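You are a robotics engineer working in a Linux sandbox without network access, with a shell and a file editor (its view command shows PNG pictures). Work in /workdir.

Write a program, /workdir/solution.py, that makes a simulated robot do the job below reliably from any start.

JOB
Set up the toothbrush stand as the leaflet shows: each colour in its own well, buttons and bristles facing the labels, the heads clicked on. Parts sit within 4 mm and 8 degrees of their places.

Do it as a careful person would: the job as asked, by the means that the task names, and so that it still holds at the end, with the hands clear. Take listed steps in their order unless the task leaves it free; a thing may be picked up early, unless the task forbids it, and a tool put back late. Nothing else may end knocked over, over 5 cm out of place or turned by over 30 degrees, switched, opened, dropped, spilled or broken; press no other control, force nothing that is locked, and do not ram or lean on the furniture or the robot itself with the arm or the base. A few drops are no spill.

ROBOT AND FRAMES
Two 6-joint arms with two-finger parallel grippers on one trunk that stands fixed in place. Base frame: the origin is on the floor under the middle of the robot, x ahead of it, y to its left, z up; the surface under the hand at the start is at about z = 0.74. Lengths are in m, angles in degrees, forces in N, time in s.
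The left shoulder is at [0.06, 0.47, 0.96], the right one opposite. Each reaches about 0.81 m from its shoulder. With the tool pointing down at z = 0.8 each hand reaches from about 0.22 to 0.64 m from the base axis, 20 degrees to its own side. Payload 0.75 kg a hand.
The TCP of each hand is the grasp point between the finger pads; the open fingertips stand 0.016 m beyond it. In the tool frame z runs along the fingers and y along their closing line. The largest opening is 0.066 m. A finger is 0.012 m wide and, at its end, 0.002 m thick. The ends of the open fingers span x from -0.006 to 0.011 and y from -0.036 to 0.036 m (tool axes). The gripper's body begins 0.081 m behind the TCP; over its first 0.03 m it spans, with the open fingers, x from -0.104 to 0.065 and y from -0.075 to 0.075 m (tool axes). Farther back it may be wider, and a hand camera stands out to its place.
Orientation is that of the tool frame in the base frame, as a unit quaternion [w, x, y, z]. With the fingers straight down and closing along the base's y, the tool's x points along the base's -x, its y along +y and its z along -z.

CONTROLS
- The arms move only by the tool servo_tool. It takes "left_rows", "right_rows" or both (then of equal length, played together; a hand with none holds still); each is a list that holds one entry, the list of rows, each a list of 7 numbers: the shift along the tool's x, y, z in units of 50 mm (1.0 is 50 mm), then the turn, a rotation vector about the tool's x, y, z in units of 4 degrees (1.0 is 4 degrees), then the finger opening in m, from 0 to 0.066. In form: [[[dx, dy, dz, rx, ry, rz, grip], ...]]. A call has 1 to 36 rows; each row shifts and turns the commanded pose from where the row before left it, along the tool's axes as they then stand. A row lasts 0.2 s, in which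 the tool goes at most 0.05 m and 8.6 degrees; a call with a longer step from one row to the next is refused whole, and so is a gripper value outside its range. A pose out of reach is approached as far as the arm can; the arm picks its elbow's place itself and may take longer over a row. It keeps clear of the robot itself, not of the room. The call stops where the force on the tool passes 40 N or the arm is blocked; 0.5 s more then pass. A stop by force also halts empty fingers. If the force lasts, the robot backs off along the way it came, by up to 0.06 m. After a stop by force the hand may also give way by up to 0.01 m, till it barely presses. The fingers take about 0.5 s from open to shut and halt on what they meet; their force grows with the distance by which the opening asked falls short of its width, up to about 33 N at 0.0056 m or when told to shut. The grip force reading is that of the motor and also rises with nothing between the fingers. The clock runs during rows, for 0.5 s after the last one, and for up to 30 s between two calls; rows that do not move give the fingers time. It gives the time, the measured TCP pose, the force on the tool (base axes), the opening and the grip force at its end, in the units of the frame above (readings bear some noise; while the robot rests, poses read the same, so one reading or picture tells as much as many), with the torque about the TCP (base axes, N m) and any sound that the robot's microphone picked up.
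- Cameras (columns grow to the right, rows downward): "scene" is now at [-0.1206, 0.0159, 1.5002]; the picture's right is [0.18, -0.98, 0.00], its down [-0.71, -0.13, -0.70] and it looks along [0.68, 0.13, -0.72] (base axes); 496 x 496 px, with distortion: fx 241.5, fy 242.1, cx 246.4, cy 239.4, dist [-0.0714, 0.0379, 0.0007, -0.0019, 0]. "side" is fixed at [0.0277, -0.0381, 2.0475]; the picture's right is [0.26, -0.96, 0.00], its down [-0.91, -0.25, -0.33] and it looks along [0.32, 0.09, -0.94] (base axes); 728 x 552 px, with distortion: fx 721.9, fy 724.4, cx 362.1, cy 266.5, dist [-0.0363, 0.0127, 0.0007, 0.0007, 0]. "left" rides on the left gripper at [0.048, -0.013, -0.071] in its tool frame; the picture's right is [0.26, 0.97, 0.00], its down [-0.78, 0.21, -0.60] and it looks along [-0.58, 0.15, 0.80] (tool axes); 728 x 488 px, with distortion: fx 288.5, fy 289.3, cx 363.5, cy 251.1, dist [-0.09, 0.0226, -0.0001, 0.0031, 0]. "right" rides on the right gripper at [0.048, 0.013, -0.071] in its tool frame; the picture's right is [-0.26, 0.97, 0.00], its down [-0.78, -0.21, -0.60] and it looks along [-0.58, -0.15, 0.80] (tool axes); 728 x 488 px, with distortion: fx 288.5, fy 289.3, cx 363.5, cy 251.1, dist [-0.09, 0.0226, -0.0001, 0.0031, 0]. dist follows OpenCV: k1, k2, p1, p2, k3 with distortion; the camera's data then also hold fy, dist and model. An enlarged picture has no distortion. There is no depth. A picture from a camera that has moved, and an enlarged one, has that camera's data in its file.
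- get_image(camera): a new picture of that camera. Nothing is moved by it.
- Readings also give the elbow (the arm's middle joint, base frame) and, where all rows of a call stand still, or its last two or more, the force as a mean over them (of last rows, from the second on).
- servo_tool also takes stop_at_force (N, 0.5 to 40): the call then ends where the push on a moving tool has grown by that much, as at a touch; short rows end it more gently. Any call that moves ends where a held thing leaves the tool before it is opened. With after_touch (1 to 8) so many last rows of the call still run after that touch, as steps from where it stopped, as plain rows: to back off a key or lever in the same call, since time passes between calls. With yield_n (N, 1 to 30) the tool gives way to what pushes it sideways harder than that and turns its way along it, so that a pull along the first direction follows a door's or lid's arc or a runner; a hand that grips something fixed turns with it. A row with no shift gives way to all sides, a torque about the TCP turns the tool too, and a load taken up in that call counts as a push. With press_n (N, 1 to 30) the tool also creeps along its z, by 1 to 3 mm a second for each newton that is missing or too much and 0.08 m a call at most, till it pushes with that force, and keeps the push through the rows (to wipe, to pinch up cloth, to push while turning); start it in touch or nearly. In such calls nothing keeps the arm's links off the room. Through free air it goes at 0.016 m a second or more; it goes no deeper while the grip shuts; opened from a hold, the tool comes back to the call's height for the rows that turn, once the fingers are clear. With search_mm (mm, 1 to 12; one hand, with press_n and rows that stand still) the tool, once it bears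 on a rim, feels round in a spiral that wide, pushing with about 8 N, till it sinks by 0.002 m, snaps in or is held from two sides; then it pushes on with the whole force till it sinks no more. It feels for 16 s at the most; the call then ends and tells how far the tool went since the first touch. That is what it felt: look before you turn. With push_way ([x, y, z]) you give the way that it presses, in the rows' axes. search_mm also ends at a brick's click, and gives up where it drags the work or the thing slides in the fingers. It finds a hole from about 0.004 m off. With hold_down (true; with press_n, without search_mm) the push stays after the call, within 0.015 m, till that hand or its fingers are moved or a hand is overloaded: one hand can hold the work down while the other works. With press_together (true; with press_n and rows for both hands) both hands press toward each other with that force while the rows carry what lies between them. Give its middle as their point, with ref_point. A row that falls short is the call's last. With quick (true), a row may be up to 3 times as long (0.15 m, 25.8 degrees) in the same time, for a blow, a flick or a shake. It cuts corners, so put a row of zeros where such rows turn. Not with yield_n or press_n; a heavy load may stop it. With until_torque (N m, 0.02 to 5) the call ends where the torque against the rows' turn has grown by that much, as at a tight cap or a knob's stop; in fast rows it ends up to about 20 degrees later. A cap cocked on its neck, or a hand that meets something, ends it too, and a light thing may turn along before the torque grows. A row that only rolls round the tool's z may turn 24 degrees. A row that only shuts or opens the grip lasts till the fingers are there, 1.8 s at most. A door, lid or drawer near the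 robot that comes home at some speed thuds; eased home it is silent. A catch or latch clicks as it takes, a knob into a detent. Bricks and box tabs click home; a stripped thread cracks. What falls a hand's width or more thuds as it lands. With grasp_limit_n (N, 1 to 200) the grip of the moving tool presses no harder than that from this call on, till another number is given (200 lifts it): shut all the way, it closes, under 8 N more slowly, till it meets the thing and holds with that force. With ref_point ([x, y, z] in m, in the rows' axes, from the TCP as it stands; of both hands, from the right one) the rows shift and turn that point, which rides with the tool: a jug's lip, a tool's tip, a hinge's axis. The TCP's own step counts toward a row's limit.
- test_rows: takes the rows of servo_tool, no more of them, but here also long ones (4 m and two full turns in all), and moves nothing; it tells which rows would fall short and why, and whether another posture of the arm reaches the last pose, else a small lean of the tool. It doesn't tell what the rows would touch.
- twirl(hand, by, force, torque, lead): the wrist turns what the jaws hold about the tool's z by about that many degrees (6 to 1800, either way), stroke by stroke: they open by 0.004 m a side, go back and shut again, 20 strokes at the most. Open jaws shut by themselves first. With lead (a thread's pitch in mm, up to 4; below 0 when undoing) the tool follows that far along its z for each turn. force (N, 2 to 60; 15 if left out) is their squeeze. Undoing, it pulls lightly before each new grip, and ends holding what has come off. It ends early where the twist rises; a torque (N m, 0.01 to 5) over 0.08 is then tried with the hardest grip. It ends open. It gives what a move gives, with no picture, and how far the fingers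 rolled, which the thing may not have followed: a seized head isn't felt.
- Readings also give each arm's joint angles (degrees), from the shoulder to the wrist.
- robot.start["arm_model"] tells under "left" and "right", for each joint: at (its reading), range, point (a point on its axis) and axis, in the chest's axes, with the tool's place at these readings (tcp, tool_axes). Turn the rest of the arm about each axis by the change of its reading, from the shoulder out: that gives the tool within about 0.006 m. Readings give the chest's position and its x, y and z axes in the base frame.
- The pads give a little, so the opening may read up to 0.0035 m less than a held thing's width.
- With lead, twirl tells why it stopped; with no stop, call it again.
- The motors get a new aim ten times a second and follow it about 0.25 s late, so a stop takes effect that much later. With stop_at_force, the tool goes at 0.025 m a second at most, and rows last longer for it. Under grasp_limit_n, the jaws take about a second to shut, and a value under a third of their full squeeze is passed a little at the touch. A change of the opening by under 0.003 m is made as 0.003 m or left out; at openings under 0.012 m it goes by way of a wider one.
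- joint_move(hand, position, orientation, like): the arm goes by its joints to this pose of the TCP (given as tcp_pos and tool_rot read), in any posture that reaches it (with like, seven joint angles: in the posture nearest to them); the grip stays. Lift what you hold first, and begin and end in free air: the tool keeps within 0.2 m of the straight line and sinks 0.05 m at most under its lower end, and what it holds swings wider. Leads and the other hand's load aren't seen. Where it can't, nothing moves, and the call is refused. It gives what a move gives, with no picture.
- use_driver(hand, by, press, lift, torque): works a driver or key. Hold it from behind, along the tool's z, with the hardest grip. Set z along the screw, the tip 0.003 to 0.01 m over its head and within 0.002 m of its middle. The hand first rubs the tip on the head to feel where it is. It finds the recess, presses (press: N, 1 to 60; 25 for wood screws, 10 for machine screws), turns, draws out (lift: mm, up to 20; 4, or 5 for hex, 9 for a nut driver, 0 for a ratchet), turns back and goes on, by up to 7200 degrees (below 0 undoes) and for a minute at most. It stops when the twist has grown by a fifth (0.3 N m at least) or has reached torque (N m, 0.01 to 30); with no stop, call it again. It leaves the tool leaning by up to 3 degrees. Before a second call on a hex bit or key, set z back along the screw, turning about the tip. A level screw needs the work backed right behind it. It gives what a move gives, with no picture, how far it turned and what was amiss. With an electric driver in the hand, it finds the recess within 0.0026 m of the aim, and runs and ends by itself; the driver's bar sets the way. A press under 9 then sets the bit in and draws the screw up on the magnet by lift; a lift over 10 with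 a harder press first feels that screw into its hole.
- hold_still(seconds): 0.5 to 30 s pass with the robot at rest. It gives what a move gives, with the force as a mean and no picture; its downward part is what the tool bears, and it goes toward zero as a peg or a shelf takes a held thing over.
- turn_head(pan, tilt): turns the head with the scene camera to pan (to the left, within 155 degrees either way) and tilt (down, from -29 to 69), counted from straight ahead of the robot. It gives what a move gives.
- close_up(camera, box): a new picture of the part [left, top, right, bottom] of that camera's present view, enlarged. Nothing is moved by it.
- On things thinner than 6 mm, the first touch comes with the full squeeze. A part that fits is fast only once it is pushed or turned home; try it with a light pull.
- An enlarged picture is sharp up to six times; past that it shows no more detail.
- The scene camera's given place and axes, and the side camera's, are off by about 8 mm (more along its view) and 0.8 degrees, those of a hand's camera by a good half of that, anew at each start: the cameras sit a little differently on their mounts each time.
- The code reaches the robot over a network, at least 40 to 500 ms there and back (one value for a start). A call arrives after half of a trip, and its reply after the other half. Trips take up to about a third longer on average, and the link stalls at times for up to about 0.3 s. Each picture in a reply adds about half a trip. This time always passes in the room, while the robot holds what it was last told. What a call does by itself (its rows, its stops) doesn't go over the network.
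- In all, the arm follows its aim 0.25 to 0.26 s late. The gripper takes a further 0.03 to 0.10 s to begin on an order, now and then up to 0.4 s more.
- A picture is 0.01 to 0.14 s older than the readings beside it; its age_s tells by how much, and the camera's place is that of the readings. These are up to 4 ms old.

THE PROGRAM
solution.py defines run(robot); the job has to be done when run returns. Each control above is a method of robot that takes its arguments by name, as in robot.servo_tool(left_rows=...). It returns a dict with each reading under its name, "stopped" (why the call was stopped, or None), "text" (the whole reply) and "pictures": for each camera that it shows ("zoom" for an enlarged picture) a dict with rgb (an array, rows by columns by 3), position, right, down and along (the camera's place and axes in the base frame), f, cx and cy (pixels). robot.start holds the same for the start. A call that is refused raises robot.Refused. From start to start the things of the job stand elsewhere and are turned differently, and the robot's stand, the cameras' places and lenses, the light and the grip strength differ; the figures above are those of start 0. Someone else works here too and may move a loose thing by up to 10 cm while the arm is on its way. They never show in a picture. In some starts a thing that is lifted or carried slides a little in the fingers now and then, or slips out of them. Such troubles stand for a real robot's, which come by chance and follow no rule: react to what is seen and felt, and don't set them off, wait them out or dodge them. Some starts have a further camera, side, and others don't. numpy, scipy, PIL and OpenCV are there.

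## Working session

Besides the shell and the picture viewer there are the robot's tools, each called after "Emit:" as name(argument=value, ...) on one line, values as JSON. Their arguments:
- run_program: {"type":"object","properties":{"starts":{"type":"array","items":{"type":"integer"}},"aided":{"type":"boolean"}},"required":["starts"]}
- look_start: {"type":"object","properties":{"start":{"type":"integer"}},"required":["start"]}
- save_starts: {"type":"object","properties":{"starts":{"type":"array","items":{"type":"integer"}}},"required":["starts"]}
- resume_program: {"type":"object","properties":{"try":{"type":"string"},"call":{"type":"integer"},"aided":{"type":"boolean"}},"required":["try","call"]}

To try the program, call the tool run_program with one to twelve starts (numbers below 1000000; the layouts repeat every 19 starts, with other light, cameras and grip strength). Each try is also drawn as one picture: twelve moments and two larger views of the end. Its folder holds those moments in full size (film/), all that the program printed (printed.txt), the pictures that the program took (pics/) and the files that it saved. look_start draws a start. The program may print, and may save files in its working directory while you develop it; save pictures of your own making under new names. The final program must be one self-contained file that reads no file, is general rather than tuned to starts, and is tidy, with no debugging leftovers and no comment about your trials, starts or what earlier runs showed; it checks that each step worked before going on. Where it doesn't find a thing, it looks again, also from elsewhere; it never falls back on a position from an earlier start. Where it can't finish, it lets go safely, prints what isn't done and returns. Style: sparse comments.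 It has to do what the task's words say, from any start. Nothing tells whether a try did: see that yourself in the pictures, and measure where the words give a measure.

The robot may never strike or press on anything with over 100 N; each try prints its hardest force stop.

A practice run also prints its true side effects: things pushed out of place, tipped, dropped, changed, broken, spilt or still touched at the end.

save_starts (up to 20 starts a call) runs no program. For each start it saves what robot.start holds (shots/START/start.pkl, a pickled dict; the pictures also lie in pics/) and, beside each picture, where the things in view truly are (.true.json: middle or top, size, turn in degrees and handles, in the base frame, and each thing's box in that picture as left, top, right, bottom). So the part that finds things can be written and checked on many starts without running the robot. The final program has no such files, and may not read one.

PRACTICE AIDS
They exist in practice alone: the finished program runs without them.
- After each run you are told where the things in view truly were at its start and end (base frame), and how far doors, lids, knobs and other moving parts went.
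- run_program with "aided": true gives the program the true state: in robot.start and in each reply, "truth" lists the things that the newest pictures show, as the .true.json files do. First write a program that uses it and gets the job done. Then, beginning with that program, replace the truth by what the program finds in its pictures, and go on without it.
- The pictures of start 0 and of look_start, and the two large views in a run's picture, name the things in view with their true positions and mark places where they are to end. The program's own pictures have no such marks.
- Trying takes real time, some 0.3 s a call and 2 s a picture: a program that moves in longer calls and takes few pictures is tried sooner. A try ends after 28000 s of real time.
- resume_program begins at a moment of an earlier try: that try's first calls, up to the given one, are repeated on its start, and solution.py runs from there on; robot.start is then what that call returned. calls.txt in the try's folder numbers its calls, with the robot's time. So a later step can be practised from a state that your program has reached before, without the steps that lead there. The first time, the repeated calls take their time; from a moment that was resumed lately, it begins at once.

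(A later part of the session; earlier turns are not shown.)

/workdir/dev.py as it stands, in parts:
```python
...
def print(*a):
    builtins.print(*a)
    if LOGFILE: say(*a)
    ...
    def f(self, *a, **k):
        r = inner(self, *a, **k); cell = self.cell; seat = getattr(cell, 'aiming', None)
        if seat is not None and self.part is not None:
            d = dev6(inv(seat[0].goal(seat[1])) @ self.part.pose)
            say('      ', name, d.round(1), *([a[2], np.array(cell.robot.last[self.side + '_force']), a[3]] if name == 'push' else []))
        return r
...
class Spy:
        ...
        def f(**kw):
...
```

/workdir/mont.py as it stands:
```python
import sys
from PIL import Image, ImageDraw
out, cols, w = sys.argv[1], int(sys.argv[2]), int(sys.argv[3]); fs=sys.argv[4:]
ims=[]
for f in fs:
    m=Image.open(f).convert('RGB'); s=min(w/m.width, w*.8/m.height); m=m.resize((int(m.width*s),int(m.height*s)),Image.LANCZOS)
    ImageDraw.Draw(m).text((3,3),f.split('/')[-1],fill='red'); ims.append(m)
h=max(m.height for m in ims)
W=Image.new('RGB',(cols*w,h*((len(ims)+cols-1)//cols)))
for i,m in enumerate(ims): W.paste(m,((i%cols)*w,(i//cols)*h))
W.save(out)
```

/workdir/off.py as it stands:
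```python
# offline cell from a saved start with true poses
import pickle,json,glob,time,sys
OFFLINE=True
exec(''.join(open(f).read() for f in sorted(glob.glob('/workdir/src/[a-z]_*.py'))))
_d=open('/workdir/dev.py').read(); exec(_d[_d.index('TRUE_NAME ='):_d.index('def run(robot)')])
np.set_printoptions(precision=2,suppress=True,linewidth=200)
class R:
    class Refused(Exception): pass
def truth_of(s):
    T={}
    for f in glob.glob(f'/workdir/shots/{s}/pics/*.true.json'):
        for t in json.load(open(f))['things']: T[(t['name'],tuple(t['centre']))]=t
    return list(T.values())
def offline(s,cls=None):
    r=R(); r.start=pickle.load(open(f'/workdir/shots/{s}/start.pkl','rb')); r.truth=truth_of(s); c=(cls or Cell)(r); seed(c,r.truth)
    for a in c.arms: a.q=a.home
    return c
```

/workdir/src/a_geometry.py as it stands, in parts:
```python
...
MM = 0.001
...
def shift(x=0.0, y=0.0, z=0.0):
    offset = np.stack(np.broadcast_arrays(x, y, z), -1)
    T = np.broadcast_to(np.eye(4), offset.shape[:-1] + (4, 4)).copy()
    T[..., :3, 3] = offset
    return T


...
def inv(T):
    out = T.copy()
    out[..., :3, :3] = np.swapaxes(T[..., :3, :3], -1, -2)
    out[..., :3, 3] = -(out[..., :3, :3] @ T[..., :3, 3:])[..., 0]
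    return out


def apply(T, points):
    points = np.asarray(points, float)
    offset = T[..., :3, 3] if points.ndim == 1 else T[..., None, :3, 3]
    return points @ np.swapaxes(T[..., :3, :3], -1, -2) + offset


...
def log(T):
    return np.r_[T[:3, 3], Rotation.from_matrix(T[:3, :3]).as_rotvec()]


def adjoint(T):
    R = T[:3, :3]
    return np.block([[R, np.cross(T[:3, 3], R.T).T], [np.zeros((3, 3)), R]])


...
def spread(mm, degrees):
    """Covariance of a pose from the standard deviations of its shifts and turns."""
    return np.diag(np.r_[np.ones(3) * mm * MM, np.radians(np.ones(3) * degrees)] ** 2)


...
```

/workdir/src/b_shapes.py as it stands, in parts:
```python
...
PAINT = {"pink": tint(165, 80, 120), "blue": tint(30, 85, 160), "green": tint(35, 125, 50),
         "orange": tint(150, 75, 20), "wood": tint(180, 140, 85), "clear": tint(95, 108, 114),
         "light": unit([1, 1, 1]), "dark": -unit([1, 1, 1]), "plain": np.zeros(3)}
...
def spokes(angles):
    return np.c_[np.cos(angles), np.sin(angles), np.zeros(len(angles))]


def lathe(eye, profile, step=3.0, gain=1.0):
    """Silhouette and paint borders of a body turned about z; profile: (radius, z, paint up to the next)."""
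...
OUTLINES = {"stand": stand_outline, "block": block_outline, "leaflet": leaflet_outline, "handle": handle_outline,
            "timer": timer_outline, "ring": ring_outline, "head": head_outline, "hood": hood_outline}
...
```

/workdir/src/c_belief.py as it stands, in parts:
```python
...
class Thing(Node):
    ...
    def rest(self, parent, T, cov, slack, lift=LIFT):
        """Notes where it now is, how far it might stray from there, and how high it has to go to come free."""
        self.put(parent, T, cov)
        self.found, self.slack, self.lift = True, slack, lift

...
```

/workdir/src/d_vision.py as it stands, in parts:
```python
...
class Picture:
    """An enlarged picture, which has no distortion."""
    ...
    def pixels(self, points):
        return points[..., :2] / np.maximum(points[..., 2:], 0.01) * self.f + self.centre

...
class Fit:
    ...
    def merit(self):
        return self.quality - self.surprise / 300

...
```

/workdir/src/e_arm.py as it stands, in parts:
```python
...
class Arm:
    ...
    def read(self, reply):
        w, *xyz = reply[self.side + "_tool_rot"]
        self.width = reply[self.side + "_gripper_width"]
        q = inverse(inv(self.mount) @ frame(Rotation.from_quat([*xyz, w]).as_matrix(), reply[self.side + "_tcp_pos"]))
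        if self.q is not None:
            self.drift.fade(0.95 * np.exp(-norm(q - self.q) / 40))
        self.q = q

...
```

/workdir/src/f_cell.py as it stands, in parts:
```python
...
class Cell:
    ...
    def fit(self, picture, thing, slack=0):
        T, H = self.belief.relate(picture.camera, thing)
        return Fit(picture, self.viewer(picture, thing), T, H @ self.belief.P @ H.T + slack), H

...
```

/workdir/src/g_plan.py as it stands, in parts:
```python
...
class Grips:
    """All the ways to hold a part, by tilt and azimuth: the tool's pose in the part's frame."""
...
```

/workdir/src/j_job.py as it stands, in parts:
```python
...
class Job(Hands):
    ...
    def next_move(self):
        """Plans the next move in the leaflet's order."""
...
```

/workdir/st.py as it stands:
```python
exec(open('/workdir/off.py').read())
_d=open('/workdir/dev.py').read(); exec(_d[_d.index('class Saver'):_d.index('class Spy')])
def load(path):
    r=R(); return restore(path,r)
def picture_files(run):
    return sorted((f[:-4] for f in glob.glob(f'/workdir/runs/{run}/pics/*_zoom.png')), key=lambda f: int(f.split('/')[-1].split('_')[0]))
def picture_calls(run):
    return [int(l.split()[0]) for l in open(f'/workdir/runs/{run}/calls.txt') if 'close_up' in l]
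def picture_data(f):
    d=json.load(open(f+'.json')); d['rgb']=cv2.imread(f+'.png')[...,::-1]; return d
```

View /tmp/m.png

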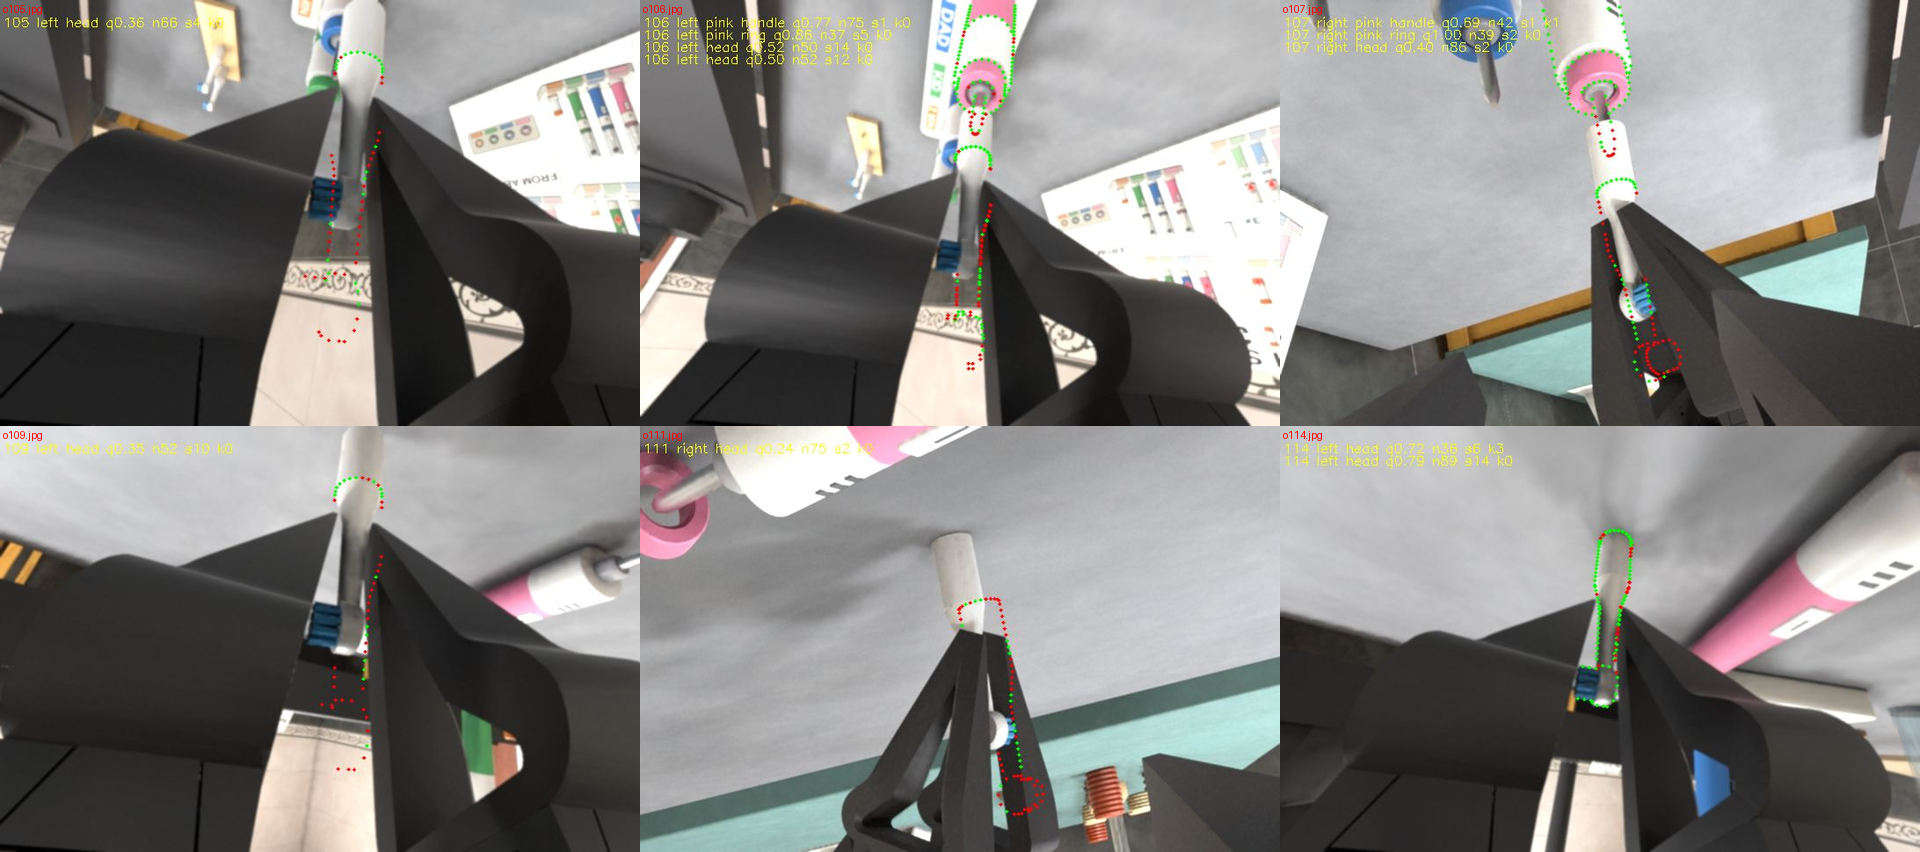

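```bash
cd /workdir && awk '/TAKE hood/{n++} n>=1' runs/028_start62/log.txt | grep -B48 -A25 "does not go in" | cut -c1-120
```

```text
    m 162 right blue ring: UNSURE q0.46 s0 n37 d0.0 true[-7.5 -0.4  0.1 -0. ]
    m 162 right hood: q0.74 s1 n70 LOOSE1 d0.6 true[-7.8  0.5 13.6 -0. ]
    m 161 left hood: q0.84 s0 n81 d0.0 true[-7.8  0.5 13.6 -0. ]
       line [ 0.2  1.7 19.5  0.2  0.4  0.1]
       creep [ 0.2 -0.6 13.2 -0.   0.   0.2]
       settle [ 0.2 -0.6 13.2 -0.   0.   0.2]
       creep [ 2.1 -3.6 12.8 -1.1 -1.1 -0.3]
       line [ 2.3 -3.4 22.9 -0.8 -1.1 -0.6]
    m 163 left hood: q0.72 s3 n81 LOOSE1 d1.0 true[-6.4  0.5 13.6 -0. ]
    m 164 right blue handle: q0.93 s1 n43 d0.0 true[-7.7  0.2  0.2  3.1]
    m 164 right blue ring: NO q0.41 s11 n37 d0.0 true[-9.4  0.5  0.2 -0. ]
    m 164 right hood: q0.71 s5 n70 d0.9 true[-7.7  1.  14.3 -0. ]
    m 163 left hood: q0.76 s1 n79 d0.1 true[-7.7  1.  14.3 -0. ]
       line [-1.6  0.6 17.6  0.2  0.  -0.5]
       creep [ 0.9  0.  14.5 -0.2 -0.2 -0.2]
       settle [ 0.4 -0.4 14.2 -0.1 -0.5 -0.4]
       creep [ 0.6 -3.4 13.5 -0.8 -0.6 -0.4]
       line [ 1.4 -3.6 21.7 -0.6 -0.8 -0.5]
    m 165 left hood: q0.81 s5 n79 d1.7 true[-8.6  0.9 13.4 -0. ]
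    m 166 right blue handle: q0.93 s1 n44 d0.0 true[-8.5  1.2  0.1  4.1]
    m 166 right blue ring: NO q0.35 s10 n37 d0.0 true[-8.7  1.1  0.2 -0. ]
    m 166 right hood: q0.77 s6 n70 d0.6 true[-9.  -0.2 13.9 -0. ]
    m 165 left hood: q0.78 s1 n77 d0.1 true[-9.  -0.1 13.9 -0. ]
       line [-0.6 -0.7 22.4 -0.2  0.2  0.3]
       creep [-0.9 -1.1 13.2 -0.  -0.2 -0.1]
       settle [-0.9 -1.1 13.2 -0.  -0.2 -0.1]
       creep [-0.4 -3.  11.  -0.7 -0.4 -0.2]
       line [-0.5 -2.8 21.9 -0.3 -0.4 -0.3]
    m 167 left hood: q0.71 s2 n77 LOOSE1 d1.7 true[-8.4  0.9 10.5 -0. ]
    m 168 right blue handle: q0.93 s1 n45 d0.0 true[-8.6  0.2  0.1  5.1]
    m 168 right blue ring: q0.65 s4 n37 d0.4 true[-8.6  1.1  0.2 -0. ]
    m 168 right hood: q0.83 s3 n70 d1.1 true[-9.2  1.   9.7 -0. ]
    m 167 left hood: q0.76 s1 n80 d0.0 true[-9.2  1.   9.7 -0. ]
       line [-0.9  0.  15.9  0.5  0.2 -0.3]
       creep [ 0.7 -0.8 12.   0.   0.3  0. ]
       settle [ 0.7 -0.8 12.   0.   0.3  0. ]
       creep [ 2.4 -2.4  9.9 -0.7 -0.3 -0.1]
       line [ 3.1 -2.1 22.6 -0.7 -0.5  0.2]
    m 169 left hood: q0.83 s3 n78 LOOSE1 d1.1 true[-6.7  0.2 10.4 -0. ]
    m 170 right blue handle: q0.90 s0 n42 d0.0 true[-7.7  0.3  0.2  6. ]
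    m 170 right blue ring: q0.92 s4 n37 LOOSE3 d0.8 true[-7.8 -0.  -0.1 -0. ]
    m 170 right hood: q0.84 s4 n70 LOOSE1 d0.8 true[-6.9  0.7  9.3 -0. ]
    m 169 left hood: q0.82 s1 n77 d0.1 true[-6.9  0.7  9.3 -0. ]
       line [-0.5  0.6 19.6 -0.2 -0.3  0.1]
       creep [ 0.9  1.6 11.2  0.   0.1  0.1]
       settle [ 0.5  1.7 10.5  0.1  0.2  0.2]
       creep [ 1.2 -0.7  9.7 -0.5 -0.3  0.2]
       line [-0.1 -1.9 94.7 -0.5 -0.1 -0.1]
Setback: the hood does not go in
    m 172 left head: q0.81 s4 n16 LOOSE1 d0.9 true[-7.9 -0.1  0.2  3.1]
    m 172 left hood: q0.71 s1 n77 LOOSE1 d0.9 true[-7.2  2.3 11.1 -0. ]
    m 173 right blue handle: q0.88 s1 n24 d0.0 true[-7.5  0.3  0.1  4.2]
    m 173 right head: q0.81 s0 n96 d0.1 true[-7.9 -0.2  0.2  2.9]
    m 173 right blue ring: q0.89 s5 n38 d0.4 true[-8.  -1.  -0.1 -0. ]
    m 173 right hood: q0.85 s2 n65 LOOSE3 d11.9 true[-8.8 -2.8  0.5 -0. ]
    m 172 left hood: q0.85 s7 n73 LOOSE1 d1.7 true[-9.1 -1.1  0.6 -0. ]
       line [-0.5 -1.4 91.4 -0.2  0.1 -0.1]
       creep [ 0.1  0.5 85.2  0.1  0.   0. ]
       settle [ 0.1  0.5 85.2  0.1  0.   0. ]
       creep [ 0.   0.2 77.1 -0.   0.  -0.4]
       line [ 0.3  0.6 58.2  0.1 -0.2 -0.3]
       line [-0.   0.3 42.9 -0.1  0.1 -0.3]
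       line [-0.3  0.5 24.6  0.   0.3 -0.4]
    m 174 left hood: q0.92 s2 n72 d1.2 true[-8.6  0.2  1.3 -0. ]
    m 175 right blue handle: q0.92 s0 n39 d0.0 true[-7.5  0.4  0.2  3.8]
    m 175 right blue ring: q0.82 s1 n38 d0.2 true[-8.1 -1.   0.  -0. ]
    m 175 right hood: q0.94 s3 n65 d0.7 true[-7.3  0.7  0.  -0. ]
    m 174 left hood: q0.90 s1 n73 d0.0 true[-7.3  0.7  0.  -0. ]
       line [ 0.5  1.2 18.3  0.1 -0.3 -0.2]
       creep [-0.2  0.1 13.6 -0.   0.2  0.1]
       settle [-0.2  0.1 13.6 -0.   0.2  0.1]
       creep [-0.2 -0.3  5.3 -0.2  0.2  0.3]
       line [-0.5 -0.5  0.7 -0.2  0.2  0.4]
    m 176 left hood: q0.84 s2 n73 d0.1 true[-8.  -0.4  0.6 -0. ]
```

```bash
cd /workdir && cat > sv.py <<'E'
# merit against slide, for the first pictures of each held part
exec(open('st.py').read())
import re,os
SL=np.arange(-8,33,4)
def cases(run,kinds):
    pf=picture_files(run); pc=picture_calls(run); tr=pickle.load(open(f'runs/{run}/trace.pkl','rb'))
    states=sorted(glob.glob(f'runs/{run}/state*.pkl')); sn=[int(s[-8:-4]) for s in states]
    L=open(f'runs/{run}/log.txt').read().split('TAKE ')[1:]
    for blk in L:
        m=re.match(r'(.*) (left|right) tilt (\d+) cost \S+ call (\d+)',blk); name,side,call=m[1],m[2],int(m[4])
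        if name.split()[-1] not in kinds or 'width' not in blk or 'RELAY' in blk.split('\n')[0]: continue
        after=blk.split('width')[1].split('       line')[0].split('Setback')[0]
        ms=re.findall(rf'm (\d+) (left|right) {name}: .*? d([\d.]+)(?: true\[ *(\S+) +(\S+) +(\S+))?',after)
        if not ms: continue
        k=max(i for i,n in enumerate(sn) if n<=call); c=load(states[k])
        for a in c.arms: a.q=a.home
        c.withdraw=lambda:None; c.face=lambda p:setattr(p,'faced',True)
        if not all(h.faced for h in c.handles): continue
        mv=c.next_move()
        if mv.part.name!=name or mv.arm.side!=side: continue
        part,arm=mv.part,mv.arm; g=Grips(part); hold=g.poses[mv.grip]; A=adjoint(hold@shift(*g.pad))
        part.rest(arm.tool,inv(hold),A@spread([1.5,.3,1],[1.5,2.5,1.5])@A.T,A@spread([4,.3,4],[3,10,3])@A.T); arm.part=part
        seen=set(); pics=[]
        for n,cam,d,*e in ms:
            n=int(n)
            if n in seen: continue
            seen.add(n); qs={}
            for t in tr:
                if t['n']<=pc[n]: qs[t['side']]=t['q'],t['width']
            pics.append((n,cam,qs,Picture(c.arms[cam=='right'].camera,picture_data(pf[n]))))
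        yield c,part,arm,pics,ms
def setq(c,qs):
    for a in c.arms: a.q,a.width=qs[a.side]; a.opening=0 if a.part else a.width
if __name__=='__main__':
  for run in sys.argv[2:]:
    for c,part,arm,pics,ms in cases(run,sys.argv[1].split(',')):
        T0=part.T
        for n,cam,qs,p in pics:
            setq(c,qs); out=[]
            for s in SL:
                part.T=T0@shift(z=-s*MM); f=c.fit(p,part,.03*part.slack)[0]; out.append(f.merit() if len(f.rows)>=20 else 0)
            part.T=T0
            print(run[9:],part.kind,n,'own' if cam==arm.side else 'oth',' '.join(f'{v*100:3.0f}' for v in out),'best',SL[np.argmax(out)],f'+{max(out)-out[2]:.2f}',flush=True)
E
echo "slides:              -8  -4   0   4   8  12  16  20  24  28  32"; OMP_NUM_THREADS=1 timeout 500 python3 sv.py hood 028_start62 028_start63 028_start59 028_start66; OMP_NUM_THREADS=1 timeout 300 python3 sv.py head 028_start57 028_start62
```

```text
slides:              -8  -4   0   4   8  12  16  20  24  28  32
62 hood 147 own  69  64  77  73  68  67  69  76  59  63  56 best 0 +0.00
62 hood 148 own  68  70  77  75  71  67  61  69  63  63  60 best 0 +0.00
62 hood 149 oth  70  69  93  92  73  69  70  75  72  66  59 best 0 +0.00
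62 hood 158 own  69  76  70  73  75  79  79  72  79  82  73 best 28 +0.12
62 hood 159 own  62  69  63  68  75  77  79  77  79  78  79 best 24 +0.17
62 hood 160 oth  78  77  84  77  78  84  93  89  75  63  75 best 16 +0.09
62 hood 191 own  72  61  85  81  70  67  65  57  63  65  72 best 0 +0.00
62 hood 192 own  76  81  89  88  76  72  75  54  74  67  59 best 0 +0.00
62 hood 193 oth  64  66  69  72  71  51  63  53  62  57  56 best 4 +0.03
63 hood 130 own  76  76  80  70  70  68  67  69  66  58  66 best 0 +0.00
63 hood 131 own  76  91  93  77  74  73  68  68  66  60  67 best 0 +0.00
63 hood 132 oth  82  95  93  88  82  84  80  65  58  75  70 best -4 +0.02
63 hood 141 own  70  83  83  72  77  72  70  70  76  67  65 best -4 +0.00
63 hood 142 own  75  65  75  77  71  70  70  57  62  56  62 best 4 +0.02
63 hood 143 oth  69  88  88  82  79  73  74  71  70  50  65 best -4 +0.00
63 hood 152 own  63  87  83  78  78  77  80  77  71  74  75 best -4 +0.04
63 hood 153 own  76  84  83  78  82  75  76  76  81  86  82 best 28 +0.03
63 hood 154 oth  62  78  91  88  73  76  70  62  63  65  56 best 0 +0.00
59 hood 173 own  72  74  81  73  68  58  61  64  68  69  59 best 0 +0.00
59 hood 174 own  74  73  86  67  64  56  55  61  59  61  56 best 0 +0.00
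59 hood 175 oth  85  87  87  77  87  82  77  77  81  73  74 best -4 +0.00
59 hood 193 own  70  60  64  61  62  55  58  50  52  56  59 best -8 +0.06
59 hood 194 own  62  70  80  61  61  60  58  50  58  57  65 best 0 +0.00
59 hood 195 oth  79  85  91  87  78  80  80  83  82  75  70 best 0 +0.00
59 hood 213 own  70  74  75  77  64  77  79  78  75  65  78 best 16 +0.04
59 hood 214 own  77  71  76  77  64  69  69  69  66  70  66 best -8 +0.01
59 hood 215 oth  91  94  98  96  93  90  82  83  79  84  72 best 0 +0.00
66 hood 167 own  72  84  89  80  75  67  75  68  64  61  58 best 0 +0.00
66 hood 168 own  87  84  93  74  74  82  76  73  75  66  68 best 0 +0.00
66 hood 169 oth  82  91  91  83  77  73  75  71  76  71  70 best 0 +0.00
66 hood 180 own  78  88  92  72  67  54  64  66  56  65  60 best 0 +0.00
66 hood 181 own  70  83  88  66  63  67  67  58  59  58  61 best 0 +0.00
66 hood 182 oth  87  88  78  77  63  66  63  64  59  62  63 best -4 +0.10
66 hood 190 own  59  78  74  78  64  63  56  66  64  61  61 best -4 +0.04
66 hood 191 own  86  73  96  77  68  58  69  70  68  63  76 best 0 +0.00
66 hood 192 oth  76  89  88  74  69  67  73  75  67  66  62 best -4 +0.01
57 head 105 own  26  25  43  36  45  49  52  58  91  91  71 best 24 +0.48
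57 head 106 own  34  28  47  51  42  49  57  87  92  91  72 best 24 +0.46
57 head 107 oth  26  33  36  39  34  30  40  84  95  94  87 best 24 +0.58
57 head 122 own  32  66  70  69  41  30  32  28  24  23  23 best 0 +0.00
57 head 123 own  32  74  77  73  58  27  35  26  27  24  21 best 0 +0.00
57 head 124 oth  32  49  90  91  85  44  34  27  23  25  20 best 4 +0.01
57 head 137 own  30  78  77  78  33  32  24  25  16  20  22 best 4 +0.01
57 head 138 own  31  83  88  85  36  35  24  27  35  23  21 best 0 +0.00
57 head 139 oth  93  93  95  38  43  33  29  34  35  28  24 best 0 +0.00
57 head 152 own  40  78  86  84  48  31  31  19  22  26  22 best 0 +0.00
57 head 153 own  39  74  79  77  36  42  29  33  28  28  20 best 0 +0.00
57 head 154 oth  59  72  92  93  89  82  40  28  26  30  20 best 4 +0.01
62 head 103 own  22  20  35  34  34  38  43  51  85  85  78 best 24 +0.51
62 head 104 own  51  45  42  44  38  36  45  51  80  83  74 best 28 +0.41
62 head 105 oth  47  40  29  31  37  36  70  75  80  84  42 best 28 +0.56
62 head 120 own  38  74  75  70  31  28  30  30  21  22  13 best 0 +0.00
62 head 121 own  43  82  85  48  40  44  31  30  30  23  21 best 0 +0.00
62 head 122 oth  71  79  84  80  47  33  32  25  24  23  32 best 0 +0.00
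62 head 138 own  38  74  78  75  35  37  35  23  26  19  24 best 0 +0.00
62 head 139 own  46  84  88  84  45  36  33  36  30  25  22 best 0 +0.00
62 head 140 oth  51  75  83  82  75  46  41  30  20  20  35 best 0 +0.00
```

```bash
cd /workdir && cat > sv2.py <<'E'
import sys; sys.argv,args=sys.argv[:1],sys.argv[1:]
__name__='x'; exec(open('sv.py').read())
ims=[]
for run in args[1:]:
    for c,part,arm,pics,ms in cases(run,['hood']):
        for n,cam,qs,p in pics:
            if str(n) not in args[0].split(','): continue
            setq(c,qs); im=np.clip(p.image*1.1,0,255).astype(np.uint8); T=inv(p.camera.pose)@part.pose
            for z in (0,90):
                uv=p.pixels(apply(T,(spokes(np.arange(12)*np.pi/6)*14+[0,0,z])*MM))
                for u in uv: cv2.circle(im,tuple(int(v) for v in u),2,(255,0,0),-1)
            cv2.imwrite(f'/tmp/h{len(ims)}.png',im[...,::-1]); ims.append(f'/tmp/h{len(ims)}.png')
os.system('python3 mont.py /tmp/m.png 3 660 '+' '.join(ims))
E
python3 sv2.py 148,149,158,159,160,193 028_start62
```

```text
(no output)
```

View /tmp/m.png

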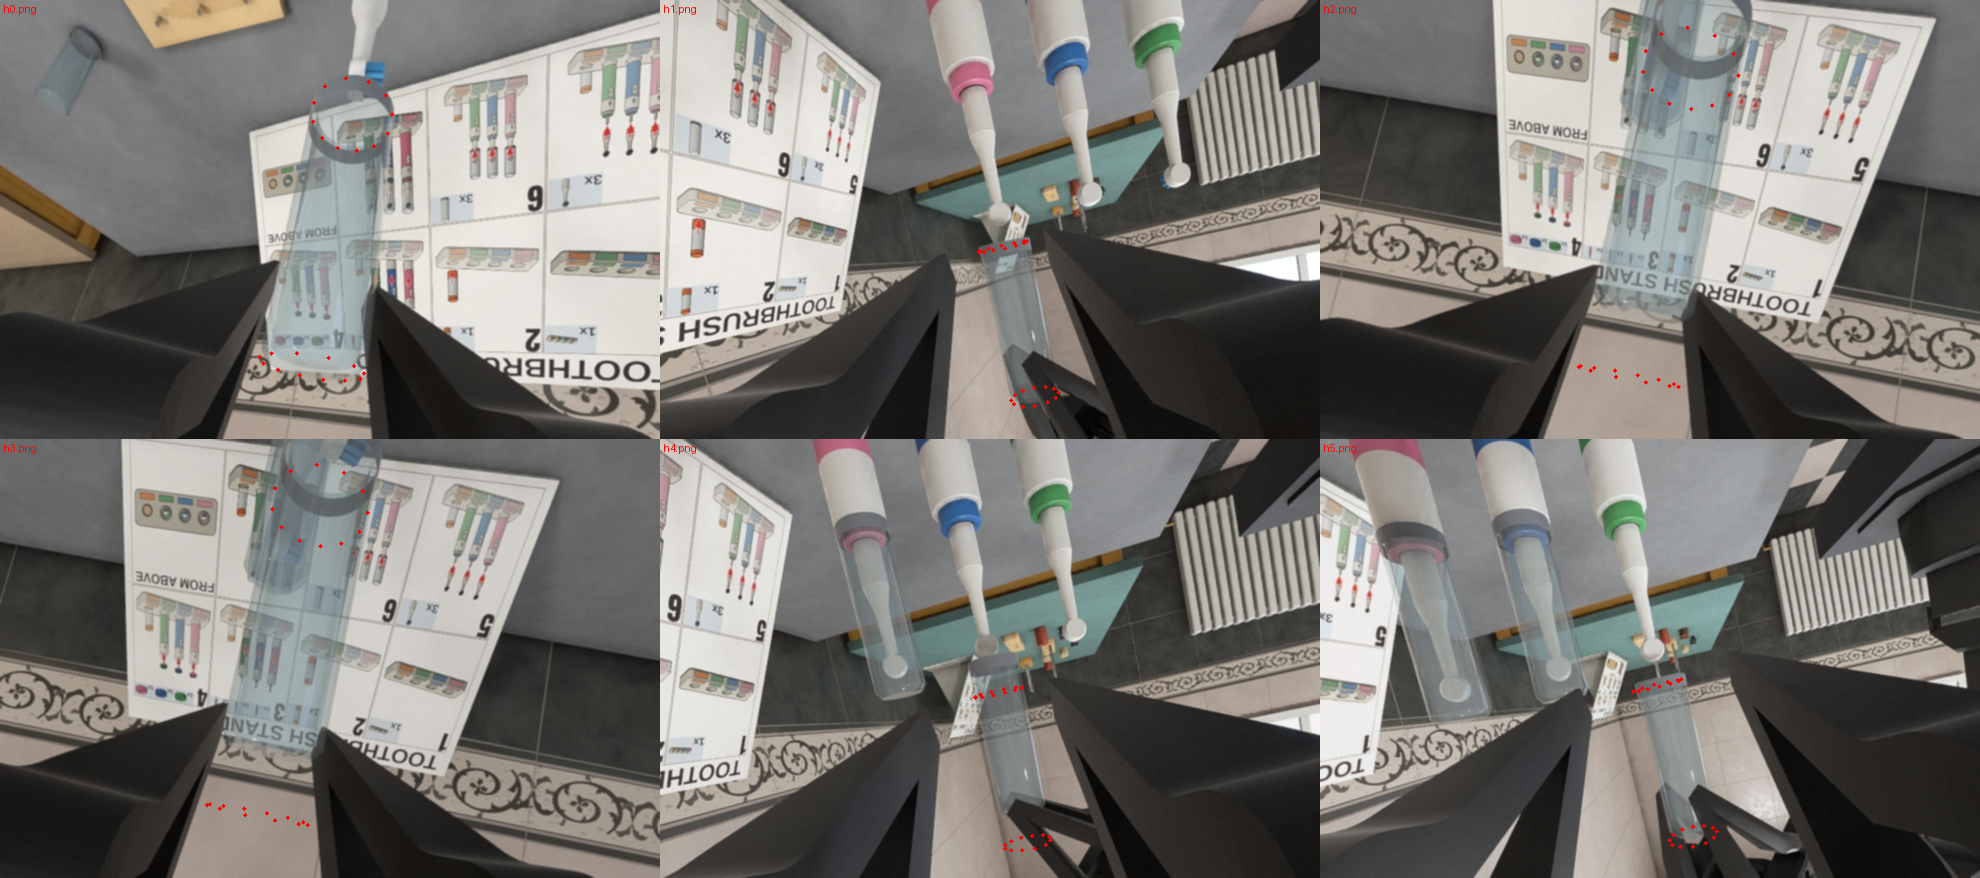

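```bash
cd /workdir && cat > sv3.py <<'E'
import sys; sys.argv,args=sys.argv[:1],sys.argv[1:]
__name__='x'; exec(open('sv.py').read())
PAINT['band']=np.zeros(3)
def variant(h,rim=3.0,side=3.0):
    def f(eye,_):
        prof=[(0,0,'plain'),(14.12,0,'band'),(14.12,h,'plain')] if h else [(0,0,'plain'),(14.12,0,'plain')]
        rows=lathe(eye,prof+[(14.08,87.2,'plain'),(11.55,90.2,'plain'),(0,90.2,None)],3.0,side)
        rows[abs(rows[:,5])<.5,12]=rim
        return rows
    return f
V={'old':variant(0),'b4':variant(4),'b5':variant(5),'b6':variant(6),'b7':variant(7)}
if args[0]=='2': V={'b5':variant(5),'b5r1.5':variant(5,1.5),'b5r.8':variant(5,.8),'b5r1s2':variant(5,1,2)}
R_={k:[] for k in V}; Q={k:[] for k in V}; B={k:[] for k in V}
for run in args[1:]:
    for c,part,arm,pics,ms in cases(run,['hood']):
        T0=part.T; true=16 if pics[0][0]==158 and run.endswith('62') else 0
        for k,o in V.items():
            OUTLINES['hood']=o; M=[]
            for n,cam,qs,p in pics:
                setq(c,qs); out=[]
                for s in (true-16,true-12,true,true+12,true+16,true+20):
                    part.T=T0@shift(z=-s*MM); f=c.fit(p,part,.03*part.slack)[0]; out.append(f.merit())
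                    if s==true: b=(f.rows[:,2]>.002)&(f.rows[:,2]<.009)&(abs(f.rows[:,5])<.5); B[k]+=list(abs(f.miss[b])<1.2)
                M.append(out)
            M=np.array(M); Q[k]+=list(M[:,2]); j=M[-2:].mean(0); R_[k].append((j[2]-np.delete(j,2).max(),M[0,2]-np.delete(M[0],2).max()))
for k in V: print(k,'q',np.percentile(Q[k],[0,10,50]).round(2),'band',np.mean(B[k] or [0]).round(2),'joint',np.sort(np.array(R_[k])[:,0]).round(2),'own',np.sort(np.array(R_[k])[:,1]).round(2))
E
(OMP_NUM_THREADS=1 python3 sv3.py 2 028_start62 028_start63 028_start59 028_start66 > /tmp/b.txt 2>&1 &); OMP_NUM_THREADS=1 python3 sv3.py 1 028_start62 028_start63 028_start59 028_start66; cat /tmp/b.txt
```

```text
old q [0.62 0.72 0.85] band 0.0 joint [0.03 0.08 0.09 0.09 0.1  0.1  0.11 0.12 0.12 0.13 0.14 0.14] own [-0.04 -0.    0.01  0.02  0.03  0.09  0.1   0.11  0.13  0.14  0.16  0.24]
b4 q [0.53 0.68 0.76] band 0.57 joint [-0.03 -0.01  0.    0.01  0.01  0.06  0.06  0.06  0.07  0.07  0.08  0.14] own [-0.15 -0.08 -0.03 -0.01  0.06  0.06  0.06  0.08  0.11  0.12  0.13  0.24]
b5 q [0.6  0.67 0.77] band 0.31 joint [-0.14 -0.01  0.05  0.05  0.05  0.05  0.05  0.07  0.08  0.08  0.08  0.1 ] own [-0.09 -0.04 -0.02 -0.    0.01  0.02  0.03  0.03  0.06  0.07  0.12  0.15]
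b6 q [0.59 0.69 0.83] band 0.59 joint [0.02 0.02 0.05 0.07 0.07 0.08 0.09 0.09 0.09 0.11 0.14 0.15] own [-0.08 -0.06 -0.02  0.    0.06  0.07  0.1   0.13  0.14  0.16  0.18  0.19]
b7 q [0.65 0.72 0.84] band 0.89 joint [0.   0.06 0.07 0.09 0.11 0.11 0.13 0.14 0.14 0.14 0.16 0.16] own [-0.09  0.01  0.05  0.06  0.08  0.1   0.13  0.13  0.14  0.15  0.16  0.25]
b5 q [0.66 0.72 0.79] band 0.37 joint [0.01 0.02 0.05 0.05 0.07 0.07 0.08 0.08 0.09 0.12 0.13 0.13] own [-0.06 -0.    0.02  0.03  0.05  0.05  0.07  0.09  0.1   0.11  0.11  0.16]
b5r1.5 q [0.63 0.68 0.78] band 0.25 joint [0.03 0.04 0.04 0.07 0.07 0.08 0.09 0.1  0.1  0.14 0.15 0.15] own [-0.03  0.03  0.03  0.05  0.05  0.07  0.09  0.1   0.12  0.14  0.17  0.21]
b5r.8 q [0.56 0.65 0.75] band 0.25 joint [-0.01  0.03  0.05  0.06  0.08  0.08  0.09  0.09  0.11  0.11  0.13  0.14] own [-0.06 -0.05 -0.   -0.    0.05  0.07  0.08  0.09  0.11  0.13  0.14  0.16]
b5r1s2 q [0.61 0.67 0.78] band 0.24 joint [0.04 0.05 0.05 0.05 0.06 0.07 0.07 0.08 0.1  0.11 0.13 0.18] own [-0.08  0.04  0.05  0.06  0.06  0.08  0.09  0.12  0.12  0.15  0.18  0.19]
```

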